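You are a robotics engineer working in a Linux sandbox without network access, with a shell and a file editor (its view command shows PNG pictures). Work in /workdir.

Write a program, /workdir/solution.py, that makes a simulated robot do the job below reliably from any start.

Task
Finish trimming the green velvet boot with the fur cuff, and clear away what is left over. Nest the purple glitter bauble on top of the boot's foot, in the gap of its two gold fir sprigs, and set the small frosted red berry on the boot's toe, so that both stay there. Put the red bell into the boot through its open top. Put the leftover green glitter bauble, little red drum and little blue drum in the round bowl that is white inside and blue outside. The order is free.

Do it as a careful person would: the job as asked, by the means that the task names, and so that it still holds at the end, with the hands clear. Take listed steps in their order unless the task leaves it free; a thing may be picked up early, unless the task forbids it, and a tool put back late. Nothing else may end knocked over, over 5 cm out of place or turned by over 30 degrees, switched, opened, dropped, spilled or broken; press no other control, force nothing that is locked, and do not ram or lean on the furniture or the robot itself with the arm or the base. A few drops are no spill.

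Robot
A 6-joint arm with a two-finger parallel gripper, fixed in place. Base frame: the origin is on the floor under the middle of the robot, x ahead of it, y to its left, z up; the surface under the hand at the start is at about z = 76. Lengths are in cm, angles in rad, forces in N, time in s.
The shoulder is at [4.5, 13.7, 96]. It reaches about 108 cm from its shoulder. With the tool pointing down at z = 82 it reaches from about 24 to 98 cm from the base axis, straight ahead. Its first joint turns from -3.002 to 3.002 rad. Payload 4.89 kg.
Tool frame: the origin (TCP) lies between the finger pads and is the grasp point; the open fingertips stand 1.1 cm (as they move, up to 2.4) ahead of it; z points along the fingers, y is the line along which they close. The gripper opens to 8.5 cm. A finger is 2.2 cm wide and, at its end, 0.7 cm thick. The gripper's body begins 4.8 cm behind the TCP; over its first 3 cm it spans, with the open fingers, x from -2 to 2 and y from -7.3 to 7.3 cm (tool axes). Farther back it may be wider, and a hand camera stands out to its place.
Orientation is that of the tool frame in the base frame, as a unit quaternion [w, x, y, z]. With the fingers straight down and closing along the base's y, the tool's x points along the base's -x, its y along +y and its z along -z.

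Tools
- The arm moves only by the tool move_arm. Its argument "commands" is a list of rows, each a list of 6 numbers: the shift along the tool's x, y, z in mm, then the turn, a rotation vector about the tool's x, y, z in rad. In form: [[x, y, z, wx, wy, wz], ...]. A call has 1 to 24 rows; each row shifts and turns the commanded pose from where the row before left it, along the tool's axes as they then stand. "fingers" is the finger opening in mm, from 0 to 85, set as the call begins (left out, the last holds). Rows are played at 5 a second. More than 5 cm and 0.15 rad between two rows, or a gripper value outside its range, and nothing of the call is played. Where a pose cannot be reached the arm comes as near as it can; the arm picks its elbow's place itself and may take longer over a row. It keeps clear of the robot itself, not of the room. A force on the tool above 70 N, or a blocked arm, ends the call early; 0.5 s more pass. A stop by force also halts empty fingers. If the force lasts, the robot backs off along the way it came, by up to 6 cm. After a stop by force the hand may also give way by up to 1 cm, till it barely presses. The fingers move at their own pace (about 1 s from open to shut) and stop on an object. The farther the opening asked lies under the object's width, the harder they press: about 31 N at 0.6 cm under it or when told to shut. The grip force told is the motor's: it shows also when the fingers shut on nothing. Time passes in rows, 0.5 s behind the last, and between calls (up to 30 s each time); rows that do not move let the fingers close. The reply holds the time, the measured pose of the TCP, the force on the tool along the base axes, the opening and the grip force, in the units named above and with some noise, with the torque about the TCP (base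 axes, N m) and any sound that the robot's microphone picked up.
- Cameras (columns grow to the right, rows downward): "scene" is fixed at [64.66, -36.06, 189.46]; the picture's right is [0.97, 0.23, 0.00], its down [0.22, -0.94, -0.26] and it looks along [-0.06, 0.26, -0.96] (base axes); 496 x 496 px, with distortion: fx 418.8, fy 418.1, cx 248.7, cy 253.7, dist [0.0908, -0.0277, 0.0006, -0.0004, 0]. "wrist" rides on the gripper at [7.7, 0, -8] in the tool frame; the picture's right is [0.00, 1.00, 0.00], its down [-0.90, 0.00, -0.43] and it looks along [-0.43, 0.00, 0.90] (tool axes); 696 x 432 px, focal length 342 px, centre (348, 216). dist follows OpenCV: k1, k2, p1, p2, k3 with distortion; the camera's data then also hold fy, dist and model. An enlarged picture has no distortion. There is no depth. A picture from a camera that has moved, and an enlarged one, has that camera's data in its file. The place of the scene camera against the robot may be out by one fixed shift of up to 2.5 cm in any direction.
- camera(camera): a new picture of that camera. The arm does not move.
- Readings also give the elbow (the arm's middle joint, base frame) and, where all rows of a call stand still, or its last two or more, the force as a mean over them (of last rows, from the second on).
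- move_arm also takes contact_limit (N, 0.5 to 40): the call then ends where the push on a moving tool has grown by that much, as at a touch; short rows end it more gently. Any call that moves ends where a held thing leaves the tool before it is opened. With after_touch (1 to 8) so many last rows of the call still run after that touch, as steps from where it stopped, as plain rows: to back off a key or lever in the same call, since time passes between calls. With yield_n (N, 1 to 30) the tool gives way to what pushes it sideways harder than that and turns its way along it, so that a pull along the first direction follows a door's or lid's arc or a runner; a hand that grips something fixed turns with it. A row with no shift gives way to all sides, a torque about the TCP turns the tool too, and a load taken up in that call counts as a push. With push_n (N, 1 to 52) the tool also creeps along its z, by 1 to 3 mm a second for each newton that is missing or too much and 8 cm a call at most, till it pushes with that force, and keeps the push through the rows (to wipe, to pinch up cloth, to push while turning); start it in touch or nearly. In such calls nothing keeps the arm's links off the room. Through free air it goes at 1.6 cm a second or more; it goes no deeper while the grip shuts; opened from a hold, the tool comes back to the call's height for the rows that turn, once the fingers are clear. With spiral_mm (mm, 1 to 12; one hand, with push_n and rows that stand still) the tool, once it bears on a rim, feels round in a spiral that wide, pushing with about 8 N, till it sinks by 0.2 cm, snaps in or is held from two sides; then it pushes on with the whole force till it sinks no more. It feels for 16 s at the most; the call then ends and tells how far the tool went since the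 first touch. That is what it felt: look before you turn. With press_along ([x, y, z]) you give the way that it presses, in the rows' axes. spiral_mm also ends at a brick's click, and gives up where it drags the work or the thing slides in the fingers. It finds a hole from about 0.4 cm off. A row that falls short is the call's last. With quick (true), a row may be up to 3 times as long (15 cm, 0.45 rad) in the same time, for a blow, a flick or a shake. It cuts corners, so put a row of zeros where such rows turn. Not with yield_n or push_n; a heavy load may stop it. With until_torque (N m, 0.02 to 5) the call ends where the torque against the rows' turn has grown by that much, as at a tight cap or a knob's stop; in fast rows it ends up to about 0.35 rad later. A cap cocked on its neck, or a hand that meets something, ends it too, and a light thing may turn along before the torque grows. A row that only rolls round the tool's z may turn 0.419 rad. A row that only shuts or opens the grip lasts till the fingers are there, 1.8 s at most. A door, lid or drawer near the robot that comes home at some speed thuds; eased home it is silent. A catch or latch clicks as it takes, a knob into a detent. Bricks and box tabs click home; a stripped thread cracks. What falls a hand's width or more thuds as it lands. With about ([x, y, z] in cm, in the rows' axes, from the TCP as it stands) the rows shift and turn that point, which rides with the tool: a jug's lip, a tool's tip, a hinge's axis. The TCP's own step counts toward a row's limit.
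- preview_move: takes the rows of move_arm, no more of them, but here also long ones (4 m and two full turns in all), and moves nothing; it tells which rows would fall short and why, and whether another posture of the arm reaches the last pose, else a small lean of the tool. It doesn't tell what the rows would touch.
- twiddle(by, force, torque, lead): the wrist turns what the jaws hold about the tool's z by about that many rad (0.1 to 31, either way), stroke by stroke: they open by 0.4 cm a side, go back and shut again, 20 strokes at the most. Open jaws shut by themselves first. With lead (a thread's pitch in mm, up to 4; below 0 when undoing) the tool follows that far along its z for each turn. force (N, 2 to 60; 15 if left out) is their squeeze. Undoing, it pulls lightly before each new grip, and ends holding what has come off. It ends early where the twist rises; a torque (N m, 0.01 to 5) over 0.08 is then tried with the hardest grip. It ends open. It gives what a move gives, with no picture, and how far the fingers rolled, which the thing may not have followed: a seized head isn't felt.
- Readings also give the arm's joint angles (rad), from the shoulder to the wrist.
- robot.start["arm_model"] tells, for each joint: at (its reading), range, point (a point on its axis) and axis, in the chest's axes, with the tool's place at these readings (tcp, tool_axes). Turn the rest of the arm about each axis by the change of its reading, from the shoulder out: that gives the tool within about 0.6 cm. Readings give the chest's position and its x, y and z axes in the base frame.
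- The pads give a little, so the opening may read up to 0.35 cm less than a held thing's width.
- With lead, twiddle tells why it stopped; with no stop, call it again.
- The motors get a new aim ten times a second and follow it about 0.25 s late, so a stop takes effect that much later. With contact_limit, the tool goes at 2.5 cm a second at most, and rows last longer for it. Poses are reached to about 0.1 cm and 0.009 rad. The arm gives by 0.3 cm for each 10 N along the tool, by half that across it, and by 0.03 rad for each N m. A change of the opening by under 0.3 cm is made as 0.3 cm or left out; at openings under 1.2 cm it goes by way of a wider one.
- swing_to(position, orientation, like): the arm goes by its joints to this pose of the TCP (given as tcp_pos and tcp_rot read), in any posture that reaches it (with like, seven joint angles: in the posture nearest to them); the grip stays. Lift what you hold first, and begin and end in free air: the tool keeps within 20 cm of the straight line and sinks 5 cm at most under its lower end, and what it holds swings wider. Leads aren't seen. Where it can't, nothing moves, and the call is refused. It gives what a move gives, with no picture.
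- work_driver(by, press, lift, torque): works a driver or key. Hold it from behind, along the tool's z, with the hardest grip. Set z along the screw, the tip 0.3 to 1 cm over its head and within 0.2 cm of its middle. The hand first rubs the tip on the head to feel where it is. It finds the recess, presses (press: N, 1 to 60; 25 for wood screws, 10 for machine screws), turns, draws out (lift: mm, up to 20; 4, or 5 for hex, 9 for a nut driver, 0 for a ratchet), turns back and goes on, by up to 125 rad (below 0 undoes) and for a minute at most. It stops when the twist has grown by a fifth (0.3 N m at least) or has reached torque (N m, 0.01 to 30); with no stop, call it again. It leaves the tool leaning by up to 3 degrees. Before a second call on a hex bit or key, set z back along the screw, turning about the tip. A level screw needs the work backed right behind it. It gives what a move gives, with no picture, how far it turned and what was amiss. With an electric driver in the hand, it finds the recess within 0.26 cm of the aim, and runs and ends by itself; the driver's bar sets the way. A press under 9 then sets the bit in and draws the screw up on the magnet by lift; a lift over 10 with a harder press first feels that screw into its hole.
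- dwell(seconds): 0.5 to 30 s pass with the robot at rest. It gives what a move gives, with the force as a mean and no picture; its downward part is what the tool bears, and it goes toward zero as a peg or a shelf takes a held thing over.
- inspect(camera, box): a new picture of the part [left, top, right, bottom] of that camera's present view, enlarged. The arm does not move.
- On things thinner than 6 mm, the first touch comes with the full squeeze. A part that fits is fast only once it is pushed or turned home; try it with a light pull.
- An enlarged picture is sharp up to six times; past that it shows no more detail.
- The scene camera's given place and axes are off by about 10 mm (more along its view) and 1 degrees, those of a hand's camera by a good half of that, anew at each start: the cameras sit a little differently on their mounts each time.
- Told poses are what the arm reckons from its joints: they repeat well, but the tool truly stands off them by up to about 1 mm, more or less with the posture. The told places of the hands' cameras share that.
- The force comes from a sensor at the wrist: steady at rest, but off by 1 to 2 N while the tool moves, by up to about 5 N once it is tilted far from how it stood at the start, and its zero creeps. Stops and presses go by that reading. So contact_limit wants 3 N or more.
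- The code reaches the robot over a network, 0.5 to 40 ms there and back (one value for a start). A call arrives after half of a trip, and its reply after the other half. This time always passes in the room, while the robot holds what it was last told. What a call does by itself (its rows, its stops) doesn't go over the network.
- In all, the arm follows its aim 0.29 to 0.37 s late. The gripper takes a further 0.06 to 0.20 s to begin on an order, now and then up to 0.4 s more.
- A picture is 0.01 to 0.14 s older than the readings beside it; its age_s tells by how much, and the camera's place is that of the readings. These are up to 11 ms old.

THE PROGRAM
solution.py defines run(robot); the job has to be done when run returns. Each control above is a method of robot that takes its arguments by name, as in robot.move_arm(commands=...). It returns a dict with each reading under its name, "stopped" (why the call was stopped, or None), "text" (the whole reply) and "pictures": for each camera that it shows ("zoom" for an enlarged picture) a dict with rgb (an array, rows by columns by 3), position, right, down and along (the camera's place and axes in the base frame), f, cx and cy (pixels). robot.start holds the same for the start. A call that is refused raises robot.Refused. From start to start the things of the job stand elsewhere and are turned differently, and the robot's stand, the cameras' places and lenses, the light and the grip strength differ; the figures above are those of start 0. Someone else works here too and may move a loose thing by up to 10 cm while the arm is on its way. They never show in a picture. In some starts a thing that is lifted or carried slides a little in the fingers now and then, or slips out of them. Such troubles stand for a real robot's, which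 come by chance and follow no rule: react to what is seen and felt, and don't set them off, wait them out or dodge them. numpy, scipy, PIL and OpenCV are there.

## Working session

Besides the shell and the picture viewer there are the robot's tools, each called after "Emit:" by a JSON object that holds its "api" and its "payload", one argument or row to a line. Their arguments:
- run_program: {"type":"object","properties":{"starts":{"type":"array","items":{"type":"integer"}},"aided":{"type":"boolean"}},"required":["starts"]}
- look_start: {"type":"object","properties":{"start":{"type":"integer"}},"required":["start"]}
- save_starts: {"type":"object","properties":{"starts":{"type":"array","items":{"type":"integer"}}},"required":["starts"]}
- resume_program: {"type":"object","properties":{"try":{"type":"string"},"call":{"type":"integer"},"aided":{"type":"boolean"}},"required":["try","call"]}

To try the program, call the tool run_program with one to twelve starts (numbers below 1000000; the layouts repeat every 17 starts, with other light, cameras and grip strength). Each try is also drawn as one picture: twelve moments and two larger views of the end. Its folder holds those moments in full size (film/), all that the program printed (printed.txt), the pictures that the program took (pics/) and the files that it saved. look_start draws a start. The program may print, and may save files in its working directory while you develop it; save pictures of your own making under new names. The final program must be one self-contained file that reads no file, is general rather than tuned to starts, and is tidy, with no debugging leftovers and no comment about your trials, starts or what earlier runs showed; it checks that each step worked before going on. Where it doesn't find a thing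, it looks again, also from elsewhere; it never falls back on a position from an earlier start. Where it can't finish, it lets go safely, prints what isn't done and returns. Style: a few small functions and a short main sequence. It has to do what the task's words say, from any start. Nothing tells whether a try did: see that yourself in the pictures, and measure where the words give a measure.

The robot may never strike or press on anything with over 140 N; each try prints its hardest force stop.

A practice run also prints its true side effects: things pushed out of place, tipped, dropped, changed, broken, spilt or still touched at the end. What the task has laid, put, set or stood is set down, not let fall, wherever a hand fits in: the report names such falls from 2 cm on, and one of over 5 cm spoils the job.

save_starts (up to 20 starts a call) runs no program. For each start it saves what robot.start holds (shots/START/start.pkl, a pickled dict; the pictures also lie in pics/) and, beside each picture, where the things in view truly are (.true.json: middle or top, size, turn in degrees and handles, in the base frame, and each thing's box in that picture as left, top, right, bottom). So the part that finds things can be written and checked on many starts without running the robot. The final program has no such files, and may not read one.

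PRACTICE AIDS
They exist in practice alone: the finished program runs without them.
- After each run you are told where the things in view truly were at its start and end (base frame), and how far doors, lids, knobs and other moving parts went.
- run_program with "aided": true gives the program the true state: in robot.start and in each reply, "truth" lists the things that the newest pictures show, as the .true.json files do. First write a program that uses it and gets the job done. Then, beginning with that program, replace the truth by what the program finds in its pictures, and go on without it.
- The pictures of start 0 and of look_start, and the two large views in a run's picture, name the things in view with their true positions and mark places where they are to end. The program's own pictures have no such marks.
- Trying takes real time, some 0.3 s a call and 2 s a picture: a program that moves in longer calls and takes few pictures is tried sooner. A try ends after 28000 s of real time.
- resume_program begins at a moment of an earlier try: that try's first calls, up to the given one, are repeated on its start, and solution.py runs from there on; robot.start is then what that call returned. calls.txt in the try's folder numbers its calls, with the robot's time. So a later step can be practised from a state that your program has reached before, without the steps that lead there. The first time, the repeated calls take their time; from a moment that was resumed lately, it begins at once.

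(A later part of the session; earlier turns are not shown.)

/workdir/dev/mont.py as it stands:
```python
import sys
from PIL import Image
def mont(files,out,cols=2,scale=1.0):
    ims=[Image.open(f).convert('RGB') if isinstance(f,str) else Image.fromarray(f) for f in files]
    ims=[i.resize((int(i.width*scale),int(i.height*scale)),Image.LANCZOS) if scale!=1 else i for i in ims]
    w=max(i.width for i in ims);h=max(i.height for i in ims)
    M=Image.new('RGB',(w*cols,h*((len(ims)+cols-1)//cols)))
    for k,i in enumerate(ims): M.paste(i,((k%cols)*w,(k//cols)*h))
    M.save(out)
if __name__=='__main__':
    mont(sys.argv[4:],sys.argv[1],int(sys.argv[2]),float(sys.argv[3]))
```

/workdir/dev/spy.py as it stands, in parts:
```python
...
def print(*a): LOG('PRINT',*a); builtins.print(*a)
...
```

Emit:
{"api": "run_program", "payload": {
  "starts": [700009,700010,700011,700012,700013,700014,700015,700016]
}}

```text
start 700009: the program ran to its end; ended at 295 s after 260 calls; force stops 0; side effects: none; picture: runs/024_start700009/film.png
truly, at the start (base frame, cm): glitter bauble middle [30.8, 10.4, 77.5], turned 106.0 degrees; gap between the sprigs top [91.7, 4.7, 82.0], turned -52.0 degrees; frosted craft berry middle [66.1, 1.8, 76.8], turned 12.0 degrees; boot toe top [93.0, 2.0, 82.0], turned -52.0 degrees; bell ornament middle [101.4, -33.7, 77.7], turned -77.0 degrees; velvet boot ornament middle [89.0, 7.8, 82.6], turned -52.0 degrees; drum ornament middle [65.3, 18.0, 77.3], turned 150.0 degrees; cereal bowl middle [32.4, -17.3, 78.7], turned -170.0 degrees; drum ornament middle [51.6, 1.5, 77.3], turned 112.0 degrees; glitter bauble middle [40.8, 15.7, 77.5], turned 103.0 degrees; hot glue stick middle [69.7, -35.7, 83.4], turned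 11.0 degrees; lamp shade middle [72.0, -45.2, 139.5], turned to 0.0 degrees (shut 0.0, open 40.0); glue gun switch middle [65.6, -35.1, 78.2], turned to 12.0 degrees (shut -12.0, open 12.0); glue gun middle [70.8, -35.5, 80.0], turned 11.0 degrees; wooden star middle [72.2, -24.4, 76.5], turned -170.0 degrees; wooden star middle [76.5, -20.4, 76.5], turned -158.0 degrees
truly, at the end (base frame, cm): glitter bauble middle [92.2, 4.7, 83.5], turned 104.0 degrees; gap between the sprigs top [91.7, 4.7, 82.0], turned -52.0 degrees; frosted craft berry middle [93.6, 1.3, 82.8], turned -60.0 degrees; boot toe top [93.1, 2.0, 82.0], turned -52.0 degrees; bell ornament middle [87.9, 11.2, 77.9], turned 172.0 degrees; velvet boot ornament middle [89.0, 7.8, 82.6], turned -52.0 degrees; drum ornament middle [33.0, -19.2, 78.1], turned 63.0 degrees; cereal bowl middle [32.1, -17.6, 78.7], turned -169.0 degrees; drum ornament middle [30.3, -17.5, 78.1], turned 56.0 degrees; glitter bauble middle [33.3, -16.0, 78.5], turned 57.0 degrees; gold fir sprig middle [93.6, 7.8, 83.6], turned -52.0 degrees; gold fir sprig middle [88.5, 1.5, 83.4], turned -52.0 degrees; fill light switch middle [108.3, -8.1, 78.8], turned to 12.0 degrees (shut -12.0, open 12.0); drums drawer middle [102.7, 36.1, 86.8], slid to 0.0 (shut 0.0, open 11.5); baubles drawer middle [102.7, 36.1, 79.2], slid to 0.0 (shut 0.0, open 11.5); velvet offcut middle [76.1, 31.8, 76.1], its own corners [[74.6, 21.7, 76.1], [85.7, 31.6, 76.1], [77.7, 41.4, 76.1], [66.5, 31.6, 76.2]], 100% lying open
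truly, parts that move: lamp shade turns from 0 (shut) to 40 (open) degrees: 0 at the start, 0 to 0 on the way, 0 at the end; glue gun switch turns from -12 (shut) to 12 (open) degrees: 12 at the start, 12 to 12 on the way, 12 at the end; glue gun feed collar slides from 0 (shut) to 4 (open) mm: -0 at the start, -0 to -0 on the way, -0 at the end; glue gun trigger turns from 0 (shut) to 20 (open) degrees: -0 at the start, -0 to -0 on the way, -0 at the end; glue gun stand turns from 55 (shut) to 0 (open) degrees: -0 at the start, -0 to -0 on the way, -0 at the end; fill light switch turns from -12 (shut) to 12 (open) degrees: 12 at the start, 12 to 12 on the way, 12 at the end; drums drawer slides from 0 (shut) to 115 (open) mm: 0 at the start, 0 to 0 on the way, 0 at the end; baubles drawer slides from 0 (shut) to 115 (open) mm: 0 at the start, 0 to 0 on the way, 0 at the end
Done: the boot is trimmed and the leftovers are in the bowl.

start 700010: the program ran to its end; ended at 279 s after 227 calls; force stops 0; side effects: none; picture: runs/024_start700010/film.png
truly, at the start (base frame, cm): glitter bauble middle [50.5, -2.3, 77.5], turned 92.0 degrees; gap between the sprigs top [80.0, -36.0, 82.0], turned 167.0 degrees; frosted craft berry middle [41.7, -45.3, 76.8], turned -56.0 degrees; boot toe top [77.2, -34.8, 82.0], turned 167.0 degrees; bell ornament middle [67.1, -75.7, 77.7], turned -145.0 degrees; velvet boot ornament middle [84.0, -36.7, 82.6], turned 167.0 degrees; drum ornament middle [74.5, -15.5, 77.3], turned -54.0 degrees; cereal bowl middle [27.6, -34.9, 78.7], turned -136.0 degrees; drum ornament middle [68.2, -12.0, 77.3], turned 167.0 degrees; glitter bauble middle [46.1, -13.9, 77.5], turned -179.0 degrees
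truly, at the end (base frame, cm): glitter bauble middle [79.5, -36.3, 83.5], turned -32.0 degrees; gap between the sprigs top [80.0, -35.9, 82.0], turned 167.0 degrees; frosted craft berry middle [76.3, -34.6, 82.8], turned -170.0 degrees; boot toe top [77.3, -34.7, 82.0], turned 167.0 degrees; bell ornament middle [87.6, -35.6, 78.1], turned -106.0 degrees; velvet boot ornament middle [84.0, -36.7, 82.6], turned 167.0 degrees; drum ornament middle [27.4, -36.8, 78.1], turned -144.0 degrees; cereal bowl middle [27.4, -35.0, 78.7], turned -136.0 degrees; drum ornament middle [25.8, -34.2, 78.1], turned 28.0 degrees; glitter bauble middle [29.3, -34.4, 78.4], turned 26.0 degrees; gold fir sprig middle [80.4, -39.5, 83.6], turned 167.0 degrees; gold fir sprig middle [80.4, -31.4, 83.4], turned 167.0 degrees; wooden star middle [64.5, -50.8, 76.5], turned 157.0 degrees; wooden star middle [58.6, -50.6, 76.5], turned 145.0 degrees; fill light switch middle [95.6, -64.6, 78.8], turned to 12.0 degrees (shut -12.0, open 12.0); hot glue stick middle [48.8, -56.8, 83.4], turned -34.0 degrees
truly, parts that move: glue gun switch turns from -12 (shut) to 12 (open) degrees: 12 at the start, 12 to 12 on the way, 12 at the end; fill light switch turns from -12 (shut) to 12 (open) degrees: 12 at the start, 12 to 12 on the way, 12 at the end; glue gun stand turns from 55 (shut) to 0 (open) degrees: -0 at the start, -0 to -0 on the way, -0 at the end; drums drawer slides from 0 (shut) to 115 (open) mm: 0 at the start, 0 to 0 on the way, 0 at the end; glue gun trigger turns from 0 (shut) to 20 (open) degrees: -0 at the start, -0 to -0 on the way, -0 at the end
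Done: the boot is trimmed and the leftovers are in the bowl.

start 700011: the program ran to its end; ended at 289 s after 231 calls; force stops 0; side effects: none; picture: runs/024_start700011/film.png
truly, at the start (base frame, cm): glitter bauble middle [47.6, -6.6, 77.5], turned 146.0 degrees; gap between the sprigs top [96.9, 10.3, 82.0], turned -123.0 degrees; frosted craft berry middle [57.2, -24.5, 76.8], turned -31.0 degrees; boot toe top [94.8, 8.2, 82.0], turned -123.0 degrees; bell ornament middle [63.1, -27.6, 77.7], turned -90.0 degrees; velvet boot ornament middle [98.9, 13.9, 82.6], turned -123.0 degrees; drum ornament middle [66.5, 8.6, 77.3], turned 52.0 degrees; cereal bowl middle [39.1, -32.0, 78.7], turned -14.0 degrees; drum ornament middle [58.2, -6.5, 77.3], turned -23.0 degrees; glitter bauble middle [45.7, 26.1, 77.5], turned 137.0 degrees; hot glue stick middle [69.7, -35.7, 83.4], turned 11.0 degrees; lamp shade middle [72.0, -45.2, 139.5], turned to 0.0 degrees (shut 0.0, open 40.0); glue gun switch middle [65.6, -35.1, 78.2], turned to 12.0 degrees (shut -12.0, open 12.0); glue gun middle [70.8, -35.5, 80.0], turned 11.0 degrees; wooden star middle [72.2, -24.4, 76.5], turned -170.0 degrees; wooden star middle [76.5, -20.4, 76.5], turned -158.0 degrees
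truly, at the end (base frame, cm): glitter bauble middle [97.1, 9.8, 83.5], turned 48.0 degrees; gap between the sprigs top [96.8, 10.4, 82.0], turned -123.0 degrees; frosted craft berry middle [94.1, 7.8, 82.8], turned 156.0 degrees; boot toe top [94.7, 8.2, 82.0], turned -123.0 degrees; bell ornament middle [100.0, 19.1, 77.3], turned -50.0 degrees; velvet boot ornament middle [98.9, 13.9, 82.6], turned -123.0 degrees; drum ornament middle [39.3, -34.0, 78.1], turned -129.0 degrees; cereal bowl middle [38.8, -32.3, 78.7], turned -14.0 degrees; drum ornament middle [37.0, -31.9, 78.1], turned -134.0 degrees; glitter bauble middle [40.1, -30.9, 78.4], turned 52.0 degrees; gold fir sprig middle [92.7, 12.3, 83.4], turned -123.0 degrees; gold fir sprig middle [100.3, 9.6, 83.6], turned -123.0 degrees; drums drawer middle [102.7, 36.1, 86.8], slid to 0.0 (shut 0.0, open 11.5); baubles drawer middle [102.7, 36.1, 79.2], slid to 0.0 (shut 0.0, open 11.5); fill light switch middle [108.3, -8.1, 78.8], turned to 12.0 degrees (shut -12.0, open 12.0); velvet offcut middle [76.1, 31.8, 76.1], its own corners [[74.6, 21.8, 76.1], [85.7, 31.6, 76.1], [77.6, 41.4, 76.1], [66.5, 31.6, 76.2]], 100% lying open
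truly, parts that move: lamp shade turns from 0 (shut) to 40 (open) degrees: 0 at the start, 0 to 0 on the way, 0 at the end; glue gun switch turns from -12 (shut) to 12 (open) degrees: 12 at the start, 12 to 12 on the way, 12 at the end; glue gun trigger turns from 0 (shut) to 20 (open) degrees: -0 at the start, -0 to -0 on the way, -0 at the end; glue gun stand turns from 55 (shut) to 0 (open) degrees: -0 at the start, -0 to -0 on the way, -0 at the end; fill light switch turns from -12 (shut) to 12 (open) degrees: 12 at the start, 12 to 12 on the way, 12 at the end; drums drawer slides from 0 (shut) to 115 (open) mm: 0 at the start, 0 to 0 on the way, 0 at the end; baubles drawer slides from 0 (shut) to 115 (open) mm: 0 at the start, 0 to 0 on the way, 0 at the end; berries drawer slides from 0 (shut) to 115 (open) mm: 0 at the start, 0 to 0 on the way, 0 at the end
Done: the boot is trimmed and the leftovers are in the bowl.

start 700012: the program ran to its end; ended at 286 s after 236 calls; force stops 0; side effects: none; picture: runs/024_start700012/film.png
truly, at the start (base frame, cm): glitter bauble middle [44.6, 4.4, 77.5], turned -30.0 degrees; gap between the sprigs top [90.0, 9.3, 82.0], turned 74.0 degrees; frosted craft berry middle [74.5, -6.5, 76.8], turned -143.0 degrees; boot toe top [91.4, 11.9, 82.0], turned 74.0 degrees; bell ornament middle [100.1, -28.7, 77.7], turned -20.0 degrees; velvet boot ornament middle [89.1, 5.3, 82.6], turned 74.0 degrees; drum ornament middle [71.5, 8.3, 77.3], turned 74.0 degrees; cereal bowl middle [44.2, -43.8, 78.7], turned 1.0 degrees; drum ornament middle [55.8, 4.4, 77.3], turned -90.0 degrees; glitter bauble middle [44.4, -3.3, 77.5], turned 109.0 degrees
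truly, at the end (base frame, cm): glitter bauble middle [89.6, 9.9, 83.5], turned -140.0 degrees; gap between the sprigs top [90.0, 9.3, 82.0], turned 74.0 degrees; frosted craft berry middle [91.7, 13.1, 82.8], turned 84.0 degrees; boot toe top [91.4, 11.9, 82.0], turned 74.0 degrees; bell ornament middle [89.5, 0.1, 77.3], turned 164.0 degrees; velvet boot ornament middle [89.1, 5.3, 82.6], turned 74.0 degrees; drum ornament middle [44.4, -45.7, 78.1], turned 47.0 degrees; cereal bowl middle [44.0, -43.9, 78.7], turned 2.0 degrees; drum ornament middle [42.3, -43.4, 78.1], turned -143.0 degrees; glitter bauble middle [45.1, -42.4, 78.4], turned 41.0 degrees; gold fir sprig middle [94.5, 8.6, 83.4], turned 74.0 degrees; gold fir sprig middle [86.4, 9.0, 83.6], turned 74.0 degrees; fill light switch middle [108.3, -8.1, 78.8], turned to 12.0 degrees (shut -12.0, open 12.0); drums drawer middle [102.7, 36.1, 86.8], slid to 0.0 (shut 0.0, open 11.5); baubles drawer middle [102.7, 36.1, 79.2], slid to 0.0 (shut 0.0, open 11.5); velvet offcut middle [76.1, 31.8, 76.1], its own corners [[74.6, 21.7, 76.1], [85.7, 31.6, 76.1], [77.7, 41.4, 76.1], [66.5, 31.6, 76.2]], 100% lying open
truly, parts that move: glue gun switch turns from -12 (shut) to 12 (open) degrees: 12 at the start, 12 to 12 on the way, 12 at the end; glue gun stand turns from 55 (shut) to 0 (open) degrees: -0 at the start, -0 to -0 on the way, -0 at the end; drums drawer slides from 0 (shut) to 115 (open) mm: 0 at the start, 0 to 0 on the way, 0 at the end; baubles drawer slides from 0 (shut) to 115 (open) mm: 0 at the start, 0 to 0 on the way, 0 at the end; fill light switch turns from -12 (shut) to 12 (open) degrees: 12 at the start, 12 to 12 on the way, 12 at the end; glue gun trigger turns from 0 (shut)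 to 20 (open) degrees: -0 at the start, -0 to -0 on the way, -0 at the end
Done: the boot is trimmed and the leftovers are in the bowl.

start 700013: the program ran to its end; ended at 265 s after 231 calls; force stops 0; side effects: none; picture: runs/024_start700013/film.png
truly, at the start (base frame, cm): glitter bauble middle [31.1, 2.3, 77.5], turned -21.0 degrees; gap between the sprigs top [82.0, 2.6, 82.0], turned -153.0 degrees; frosted craft berry middle [57.6, 13.3, 76.8], turned -126.0 degrees; boot toe top [79.1, 1.8, 82.0], turned -153.0 degrees; bell ornament middle [67.8, -8.3, 77.7], turned -14.0 degrees; velvet boot ornament middle [85.6, 4.6, 82.6], turned -153.0 degrees; drum ornament middle [61.6, 8.1, 77.3], turned 156.0 degrees; cereal bowl middle [34.0, -26.4, 78.7], turned -63.0 degrees; drum ornament middle [54.5, 2.1, 77.3], turned 112.0 degrees; glitter bauble middle [45.2, -3.9, 77.5], turned 70.0 degrees; gold fir sprig middle [79.5, 6.4, 83.4], turned -153.0 degrees
truly, at the end (base frame, cm): glitter bauble middle [82.0, 2.0, 83.5], turned -7.0 degrees; gap between the sprigs top [82.0, 2.6, 82.0], turned -153.0 degrees; frosted craft berry middle [78.3, 1.3, 82.8], turned -134.0 degrees; boot toe top [79.1, 1.8, 82.0], turned -153.0 degrees; bell ornament middle [91.0, 7.5, 77.9], turned -145.0 degrees; velvet boot ornament middle [85.6, 4.6, 82.6], turned -153.0 degrees; drum ornament middle [34.2, -28.4, 78.1], turned 47.0 degrees; cereal bowl middle [33.8, -26.6, 78.7], turned -62.0 degrees; drum ornament middle [32.0, -26.4, 78.1], turned 43.0 degrees; glitter bauble middle [35.3, -24.9, 78.5], turned 47.0 degrees; gold fir sprig middle [84.7, 0.1, 83.6], turned -153.0 degrees; gold fir sprig middle [79.5, 6.3, 83.4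], turned -153.0 degrees; wooden star middle [76.5, -15.4, 76.5], turned -158.0 degrees; fill light switch middle [108.3, -3.1, 78.8], turned to 12.0 degrees (shut -12.0, open 12.0); wooden star middle [72.2, -19.4, 76.5], turned -170.0 degrees; glue gun feed collar middle [72.1, -30.2, 82.2], slid to -0.0 (shut 0.0, open 0.4)
truly, parts that move: glue gun trigger turns from 0 (shut) to 20 (open) degrees: -0 at the start, -0 to -0 on the way, -0 at the end; glue gun switch turns from -12 (shut) to 12 (open) degrees: 12 at the start, 12 to 12 on the way, 12 at the end; glue gun stand turns from 55 (shut) to 0 (open) degrees: -0 at the start, -0 to -0 on the way, -0 at the end; fill light switch turns from -12 (shut) to 12 (open) degrees: 12 at the start, 12 to 12 on the way, 12 at the end; glue gun feed collar slides from 0 (shut) to 4 (open) mm: -0 at the start, -0 to -0 on the way, -0 at the end; drums drawer slides from 0 (shut) to 115 (open) mm: 0 at the start, 0 to 0 on the way, 0 at the end
Done: the boot is trimmed and the leftovers are in the bowl.

start 700014: the program ran to its end; ended at 285 s after 255 calls; force stops 0; side effects: none; picture: runs/024_start700014/film.png
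truly, at the start (base frame, cm): glitter bauble middle [30.9, 11.4, 77.5], turned 5.0 degrees; gap between the sprigs top [82.1, 10.0, 82.0], turned -38.0 degrees; frosted craft berry middle [63.9, -2.4, 76.8], turned 131.0 degrees; boot toe top [84.0, 7.7, 82.0], turned -38.0 degrees; bell ornament middle [85.5, -36.5, 77.7], turned -9.0 degrees; velvet boot ornament middle [78.8, 12.4, 82.6], turned -38.0 degrees; drum ornament middle [58.9, 21.3, 77.3], turned 34.0 degrees; cereal bowl middle [32.5, -12.5, 78.7], turned -77.0 degrees; drum ornament middle [58.9, 13.2, 77.3], turned 103.0 degrees; glitter bauble middle [43.6, 19.2, 77.5], turned -27.0 degrees; hot glue stick middle [69.7, -30.7, 83.4], turned 11.0 degrees
truly, at the end (base frame, cm): glitter bauble middle [82.6, 10.1, 83.5], turned 122.0 degrees; gap between the sprigs top [82.1, 10.0, 82.0], turned -38.0 degrees; frosted craft berry middle [84.9, 7.3, 82.8], turned -18.0 degrees; boot toe top [84.0, 7.7, 82.0], turned -38.0 degrees; bell ornament middle [74.6, 15.2, 78.9], turned 53.0 degrees; velvet boot ornament middle [78.8, 12.4, 82.6], turned -38.0 degrees; drum ornament middle [33.6, -13.9, 78.1], turned -112.0 degrees; cereal bowl middle [32.6, -12.4, 78.7], turned -78.0 degrees; drum ornament middle [30.8, -12.5, 78.1], turned 58.0 degrees; glitter bauble middle [33.5, -10.6, 78.5], turned 66.0 degrees; gold fir sprig middle [83.2, 13.4, 83.6], turned -38.0 degrees; gold fir sprig middle [79.8, 6.1, 83.4], turned -38.0 degrees; fill light switch middle [108.3, -3.1, 78.8], turned to 12.0 degrees (shut -12.0, open 12.0); velvet offcut middle [76.1, 36.8, 76.1], its own corners [[74.6, 26.8, 76.1], [85.7, 36.6, 76.1], [77.6, 46.4, 76.1], [66.5, 36.6, 76.2]], 100% lying open; wooden star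 middle [76.5, -15.4, 76.5], turned -158.0 degrees; baubles drawer middle [102.7, 41.1, 79.2], slid to 0.0 (shut 0.0, open 11.5)
truly, parts that move: glue gun switch turns from -12 (shut) to 12 (open) degrees: 12 at the start, 12 to 12 on the way, 12 at the end; drums drawer slides from 0 (shut) to 115 (open) mm: 0 at the start, 0 to 0 on the way, 0 at the end; fill light switch turns from -12 (shut) to 12 (open) degrees: 12 at the start, 12 to 12 on the way, 12 at the end; baubles drawer slides from 0 (shut) to 115 (open) mm: 0 at the start, 0 to 0 on the way, 0 at the end; glue gun feed collar slides from 0 (shut) to 4 (open) mm: -0 at the start, -0 to -0 on the way, -0 at the end; glue gun stand turns from 55 (shut) to 0 (open) degrees: -0 at the start, -0 to -0 on the way, -0 at the end; glue gun trigger turns from 0 (shut) to 20 (open) degrees: -0 at the start, -0 to -0 on the way, -0 at the end
Done: the boot is trimmed and the leftovers are in the bowl.

start 700015: the program ran to its end; ended at 278 s after 227 calls; force stops 0; side effects: none; picture: runs/024_start700015/film.png
truly, at the start (base frame, cm): glitter bauble middle [44.3, -8.2, 77.5], turned -154.0 degrees; gap between the sprigs top [86.3, -4.1, 82.0], turned -160.0 degrees; frosted craft berry middle [67.4, -11.3, 76.8], turned -2.0 degrees; boot toe top [83.4, -4.5, 82.0], turned -160.0 degrees; bell ornament middle [95.0, -27.8, 77.7], turned 96.0 degrees; velvet boot ornament middle [90.1, -2.5, 82.6], turned -160.0 degrees; drum ornament middle [52.9, 2.3, 77.3], turned -11.0 degrees; cereal bowl middle [41.5, -36.9, 78.7], turned -43.0 degrees; drum ornament middle [71.2, 16.0, 77.3], turned -49.0 degrees; glitter bauble middle [50.7, 26.8, 77.5], turned -33.0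 degrees; hot glue stick middle [69.7, -30.7, 83.4], turned 11.0 degrees; glue gun switch middle [65.6, -30.1, 78.2], turned to 12.0 degrees (shut -12.0, open 12.0); glue gun middle [70.8, -30.5, 80.0], turned 11.0 degrees; wooden star middle [72.2, -19.4, 76.5], turned -170.0 degrees; glue gun trigger middle [71.4, -30.4, 78.8], turned to -0.0 degrees (shut 0.0, open 20.0); wooden star middle [76.5, -15.4, 76.5], turned -158.0 degrees
truly, at the end (base frame, cm): glitter bauble middle [86.3, -4.6, 83.5], turned -9.0 degrees; gap between the sprigs top [86.4, -4.0, 82.0], turned -160.0 degrees; frosted craft berry middle [82.9, -4.8, 82.8], turned -138.0 degrees; boot toe top [83.4, -4.5, 82.0], turned -160.0 degrees; bell ornament middle [96.3, 0.9, 77.3], turned -136.0 degrees; velvet boot ornament middle [90.2, -2.5, 82.6], turned -160.0 degrees; drum ornament middle [41.6, -38.9, 78.1], turned 50.0 degrees; cereal bowl middle [41.2, -37.2, 78.7], turned -43.0 degrees; drum ornament middle [39.5, -36.7, 78.1], turned -139.0 degrees; glitter bauble middle [43.0, -36.2, 78.4], turned 45.0 degrees; gold fir sprig middle [88.7, -6.8, 83.6], turned -160.0 degrees; gold fir sprig middle [84.3, 0.0, 83.4], turned -160.0 degrees; wooden star middle [76.5, -15.4, 76.5], turned -158.0 degrees; fill light switch middle [108.3, -3.1, 78.8], turned to 12.0 degrees (shut -12.0, open 12.0); wooden star middle [72.2, -19.4, 76.5], turned -170.0 degrees; glue gun feed collar middle [72.1, -30.2, 82.2], slid to -0.0 (shut 0.0, open 0.4)
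truly, parts that move: glue gun switch turns from -12 (shut) to 12 (open) degrees: 12 at the start, 12 to 12 on the way, 12 at the end; glue gun trigger turns from 0 (shut) to 20 (open) degrees: -0 at the start, -0 to -0 on the way, -0 at the end; glue gun feed collar slides from 0 (shut) to 4 (open) mm: -0 at the start, -0 to -0 on the way, -0 at the end; glue gun stand turns from 55 (shut) to 0 (open) degrees: -0 at the start, -0 to -0 on the way, -0 at the end; fill light switch turns from -12 (shut) to 12 (open) degrees: 12 at the start, 12 to 12 on the way, 12 at the end; drums drawer slides from 0 (shut) to 115 (open) mm: 0 at the start, 0 to 0 on the way, 0 at the end; baubles drawer slides from 0 (shut) to 115 (open) mm: 0 at the start, 0 to 0 on the way, 0 at the end
Done: the boot is trimmed and the leftovers are in the bowl.

start 700016: the program ran to its end; ended at 265 s after 228 calls; force stops 0; side effects: none; picture: runs/024_start700016/film.png
truly, at the start (base frame, cm): glitter bauble middle [34.6, -35.6, 77.5], turned -35.0 degrees; gap between the sprigs top [56.6, -63.5, 82.0], turned -26.0 degrees; frosted craft berry middle [33.9, -51.4, 76.8], turned 69.0 degrees; boot toe top [59.0, -65.3, 82.0], turned -26.0 degrees; bell ornament middle [44.9, -85.8, 77.7], turned 100.0 degrees; velvet boot ornament middle [52.9, -61.8, 82.6], turned -26.0 degrees; drum ornament middle [48.6, -33.4, 77.3], turned -158.0 degrees; cereal bowl middle [17.7, -39.6, 78.7], turned -50.0 degrees; drum ornament middle [58.1, -48.8, 77.3], turned -147.0 degrees; glitter bauble middle [39.4, -19.9, 77.5], turned 40.0 degrees
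truly, at the end (base frame, cm): glitter bauble middle [57.0, -63.2, 83.5], turned 134.0 degrees; gap between the sprigs top [56.5, -63.6, 82.0], turned -27.0 degrees; frosted craft berry middle [59.8, -65.8, 82.8], turned -4.0 degrees; boot toe top [58.9, -65.5, 82.0], turned -27.0 degrees; bell ornament middle [47.7, -61.2, 78.2], turned 57.0 degrees; velvet boot ornament middle [52.8, -61.9, 82.6], turned -27.0 degrees; drum ornament middle [17.0, -41.4, 78.1], turned -160.0 degrees; cereal bowl middle [17.4, -39.7, 78.7], turned -50.0 degrees; drum ornament middle [16.2, -38.5, 78.1], turned -166.0 degrees; glitter bauble middle [19.4, -39.3, 78.5], turned 7.0 degrees; gold fir sprig middle [55.0, -67.9, 83.4], turned -27.0 degrees; gold fir sprig middle [57.0, -60.0, 83.6], turned -27.0 degrees; wooden star middle [39.7, -75.6, 76.5], turned 157.0 degrees; wooden star middle [33.9, -75.4, 76.5], turned 145.0 degrees; fill light switch middle [70.9, -89.3, 78.8], turned to 12.0 degrees (shut -12.0, open 12.0); glue gun middle [25.0, -82.2, 80.0], turned -34.0 degrees
truly, parts that move: glue gun switch turns from -12 (shut) to 12 (open) degrees: 12 at the start, 12 to 12 on the way, 12 at the end; glue gun trigger turns from 0 (shut) to 20 (open) degrees: -0 at the start, -0 to -0 on the way, -0 at the end; fill light switch turns from -12 (shut) to 12 (open) degrees: 12 at the start, 12 to 12 on the way, 12 at the end; glue gun stand turns from 55 (shut) to 0 (open) degrees: -0 at the start, -0 to -0 on the way, -0 at the end; glue gun feed collar slides from 0 (shut) to 4 (open) mm: -0 at the start, -0 to -0 on the way, -0 at the end; drums drawer slides from 0 (shut) to 115 (open) mm: 0 at the start, 0 to 0 on the way, 0 at the end; baubles drawer slides from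 0 (shut) to 115 (open) mm: 0 at the start, 0 to 0 on the way, 0 at the end
Done: the boot is trimmed and the leftovers are in the bowl.
```

```bash
cd /workdir && cmp solution.py dev/main_v4.py && cat dev/t_end.py | head -30; python3 dev/t_end.py 'runs/02[34]_*'; for r in runs/02[34]_*; do echo "$r $(wc -l < $r/calls.txt) $(cut -d' ' -f4 $r/calls.txt | sort | uniq -c | tr -s ' \n' ' ') | $(cat $r/printed.txt | tr '\n' ';' | cut -c1-60)"; done
```

```text
import sys,glob,os,cv2,numpy as np; sys.path.insert(0,'/workdir/dev')
from PIL import Image
from mont import mont
L=[]
for r in sorted(sum([glob.glob(a) for a in sys.argv[1:]],[]),key=lambda r:int(r.split('start')[-1])):
    Z=sorted(glob.glob(r+'/pics/*_zoom.png'),key=lambda f:int(os.path.basename(f).split('_')[0]))
    for f in (Z[-3],Z[-1]):
        im=np.array(Image.open(f).convert('RGB')); h,w=im.shape[:2]; im=cv2.resize(im[:,(w-h)//2:(w+h)//2],(200,200),interpolation=cv2.INTER_AREA)
        cv2.putText(im,r.split('start')[-1],(3,14),0,0.5,(255,255,0),1); L.append(im)
mont(L,'/tmp/m.png',6)
runs/023_start700000 240  52 camera 35 inspect 106 move_arm 47 preview_move  | Done: the boot is trimmed and the leftovers are in the bowl.
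runs/023_start700001 257  60 camera 41 inspect 110 move_arm 46 preview_move  | Done: the boot is trimmed and the leftovers are in the bowl.
runs/023_start700002 227  52 camera 35 inspect 102 move_arm 38 preview_move  | Done: the boot is trimmed and the leftovers are in the bowl.
runs/023_start700003 226  52 camera 35 inspect 101 move_arm 38 preview_move  | Done: the boot is trimmed and the leftovers are in the bowl.
runs/023_start700004 229  52 camera 35 inspect 104 move_arm 38 preview_move  | Done: the boot is trimmed and the leftovers are in the bowl.
runs/023_start700005 238  52 camera 35 inspect 110 move_arm 41 preview_move  | Done: the boot is trimmed and the leftovers are in the bowl.
runs/023_start700006 241  55 camera 36 inspect 109 move_arm 41 preview_move  | Done: the boot is trimmed and the leftovers are in the bowl.
runs/023_start700007 227  52 camera 35 inspect 102 move_arm 38 preview_move  | Done: the boot is trimmed and the leftovers are in the bowl.
runs/023_start700008 227  52 camera 35 inspect 102 move_arm 38 preview_move  | Done: the boot is trimmed and the leftovers are in the bowl.
runs/024_start700009 260  61 camera 40 inspect 112 move_arm 47 preview_move  | Done: the boot is trimmed and the leftovers are in the bowl.
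runs/024_start700010 227  52 camera 35 inspect 102 move_arm 38 preview_move  | Done: the boot is trimmed and the leftovers are in the bowl.
runs/024_start700011 231  52 camera 35 inspect 106 move_arm 38 preview_move  | Done: the boot is trimmed and the leftovers are in the bowl.
runs/024_start700012 236  54 camera 36 inspect 106 move_arm 40 preview_move  | Done: the boot is trimmed and the leftovers are in the bowl.
runs/024_start700013 231  53 camera 36 inspect 103 move_arm 39 preview_move  | Done: the boot is trimmed and the leftovers are in the bowl.
runs/024_start700014 255  59 camera 41 inspect 110 move_arm 45 preview_move  | Done: the boot is trimmed and the leftovers are in the bowl.
runs/024_start700015 227  52 camera 35 inspect 102 move_arm 38 preview_move  | Done: the boot is trimmed and the leftovers are in the bowl.
runs/024_start700016 228  52 camera 35 inspect 103 move_arm 38 preview_move  | Done: the boot is trimmed and the leftovers are in the bowl.
```

View /tmp/m.png

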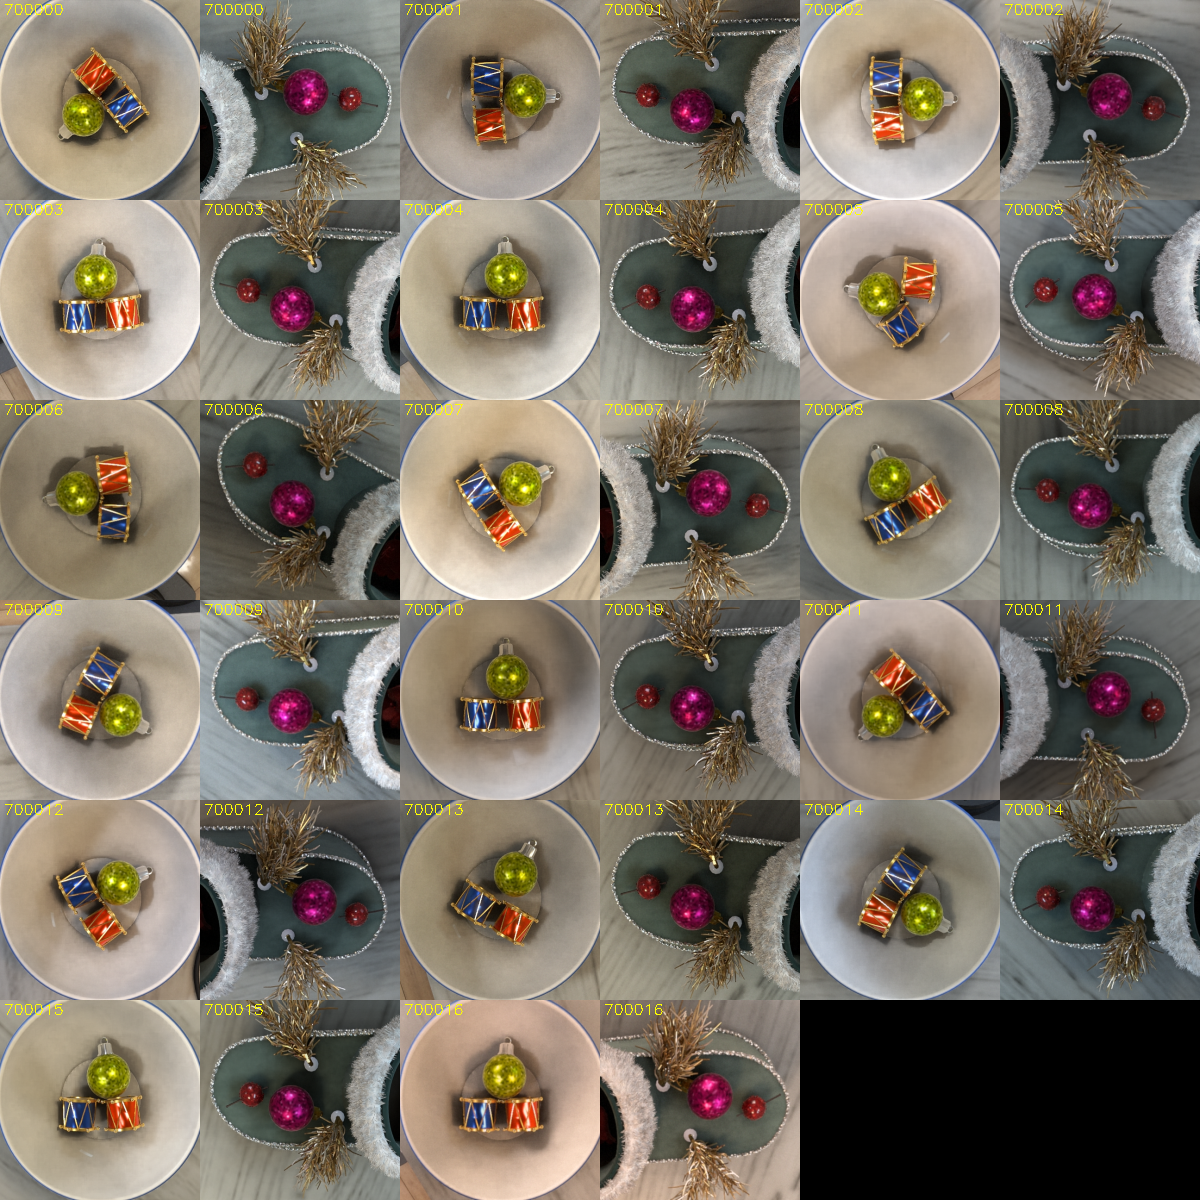

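```bash
cd /workdir && python3 - <<'E'
import glob,re
for r in sorted(glob.glob('runs/02[34]_*')):
    s=''.join({'camera':'c','inspect':'i','move_arm':'m','preview_move':'p'}[l.split()[3]] for l in open(r+'/calls.txt'))
    picks=re.findall(r'ciip+m{2,3}cmmm',s); puts=re.findall(r'cm{6,}',s)
    print(r[-6:],'picks',len(picks),'set-downs',len(puts))
    if r[-6:] in('700001','700009','700014','700002'): print('   ',s)
E
python3 - <<'E'
import glob,os
from PIL import Image, ImageDraw
rows=[]
for st in ('700001','700009','700014'):
    r=glob.glob(f'/workdir/runs/02[34]_start{st}')[0]
    Z=sorted(glob.glob(r+'/pics/*_zoom.png'))[9:]
    rows.append((st,Z))
n=max(len(z) for _,z in rows); per=16; w=96
m=Image.new('RGB',(per*w,3*2*w))
for k,(st,Z) in enumerate(rows):
    for i,f in enumerate(Z[:32]):
        im=Image.open(f).convert('RGB'); W,H=im.size; im=im.crop(((W-H)//2,0,(W+H)//2,H)).resize((w,w))
        ImageDraw.Draw(im).text((2,2),st[-2:]+':'+os.path.basename(f)[:3],fill=(255,255,0)); m.paste(im,(w*(i%per),w*(2*k+i//per)))
m.save('/tmp/z.png')
E
```

```text
700000 picks 6 set-downs 6
700001 picks 6 set-downs 5
    iiiiiiiiimcmcmcmcpmcpmcpmcpmcpmcipmciipmmcmmmpmcpmcmmmmmmpmcpmcipmcipmciipmmcmmmpmmccipmcmmmmmmpmccipmcipmciipmmcmmmpmccipmcmmmmmmpmccipmcipmciipmmcmmmpmccipmcmmmmmpmccipmcipmciipmmcmmmpmcpmcmmmmmmpmcipmcipmciipmmcmmmpmccpmcmmmmmmpmcipmccipmccipmccipmcipmci
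700002 picks 6 set-downs 5
    iiiiiiiiimcmcmcmcpmcpmcpmciipmmcmmmpmcpmcmmmmmmpmcpmcipmciipmmcmmmpmccipmcmmmmmmpmccipmciipmmcmmmpmccipmcmmmmmmpmccipmciipmmcmmmpmccipmmcmmmmmpmccipmciipmmcmmmpmcpmcmmmmmmpmcipmciipmmcmmmpmccpmcmmmmmmpmcipmccipmccipmccipmcipmci
700003 picks 6 set-downs 5
700004 picks 6 set-downs 6
700005 picks 6 set-downs 5
700006 picks 6 set-downs 5
700007 picks 6 set-downs 5
700008 picks 6 set-downs 6
700009 picks 6 set-downs 6
    iiiiiiiiimcmcmcmcpmcpmcpmcpmcpmciipmmcmmmpmcpmcpmcpmcmmmmmmpmcpmcipmcipmciipmmcmmmpmccipmcmmmmmmpmccipmcipmciipmmcmmmpmccipmcmmmmmmpmccipmcipmciipmmcmmmpmccipmcmmmmmmpmccipmcipmciipmmcmmmpmcpmmcmmmmmmpmcipmcipmciipmmcmmmpmccpmcmmmmmmpmcipmccipmccipmccipmcipmci
700010 picks 6 set-downs 5
700011 picks 6 set-downs 6
700012 picks 6 set-downs 5
700013 picks 6 set-downs 6
700014 picks 6 set-downs 6
    iiiiiiiiimcmcmcmcpmcpmcpmcpmcipmciipmmcmmmpmcpmcmmmmmmpmcpmcipmcipmciipmmcmmmpmccipmcmmmmmmpmccipmcipmciipmmcmmmpmccipmcmmmmmmpmccipmcipmciipmmcmmmpmccipmmcmmmmmmpmccipmcipmciipmmcmmmpmcpmcmmmmmmpmcipmcipmciipmmcmmmpmccpmcmmmmmmpmcipmccipmccipmccipmcipmci
700015 picks 6 set-downs 5
700016 picks 6 set-downs 5
```

View /tmp/z.png

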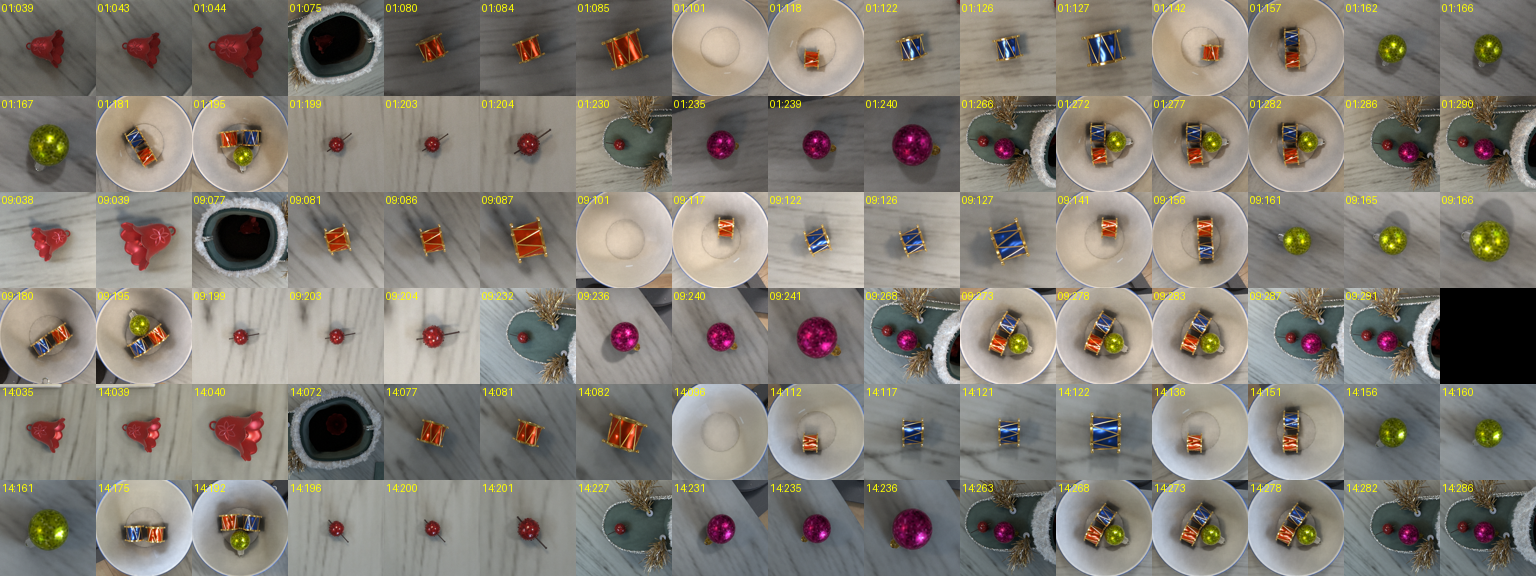

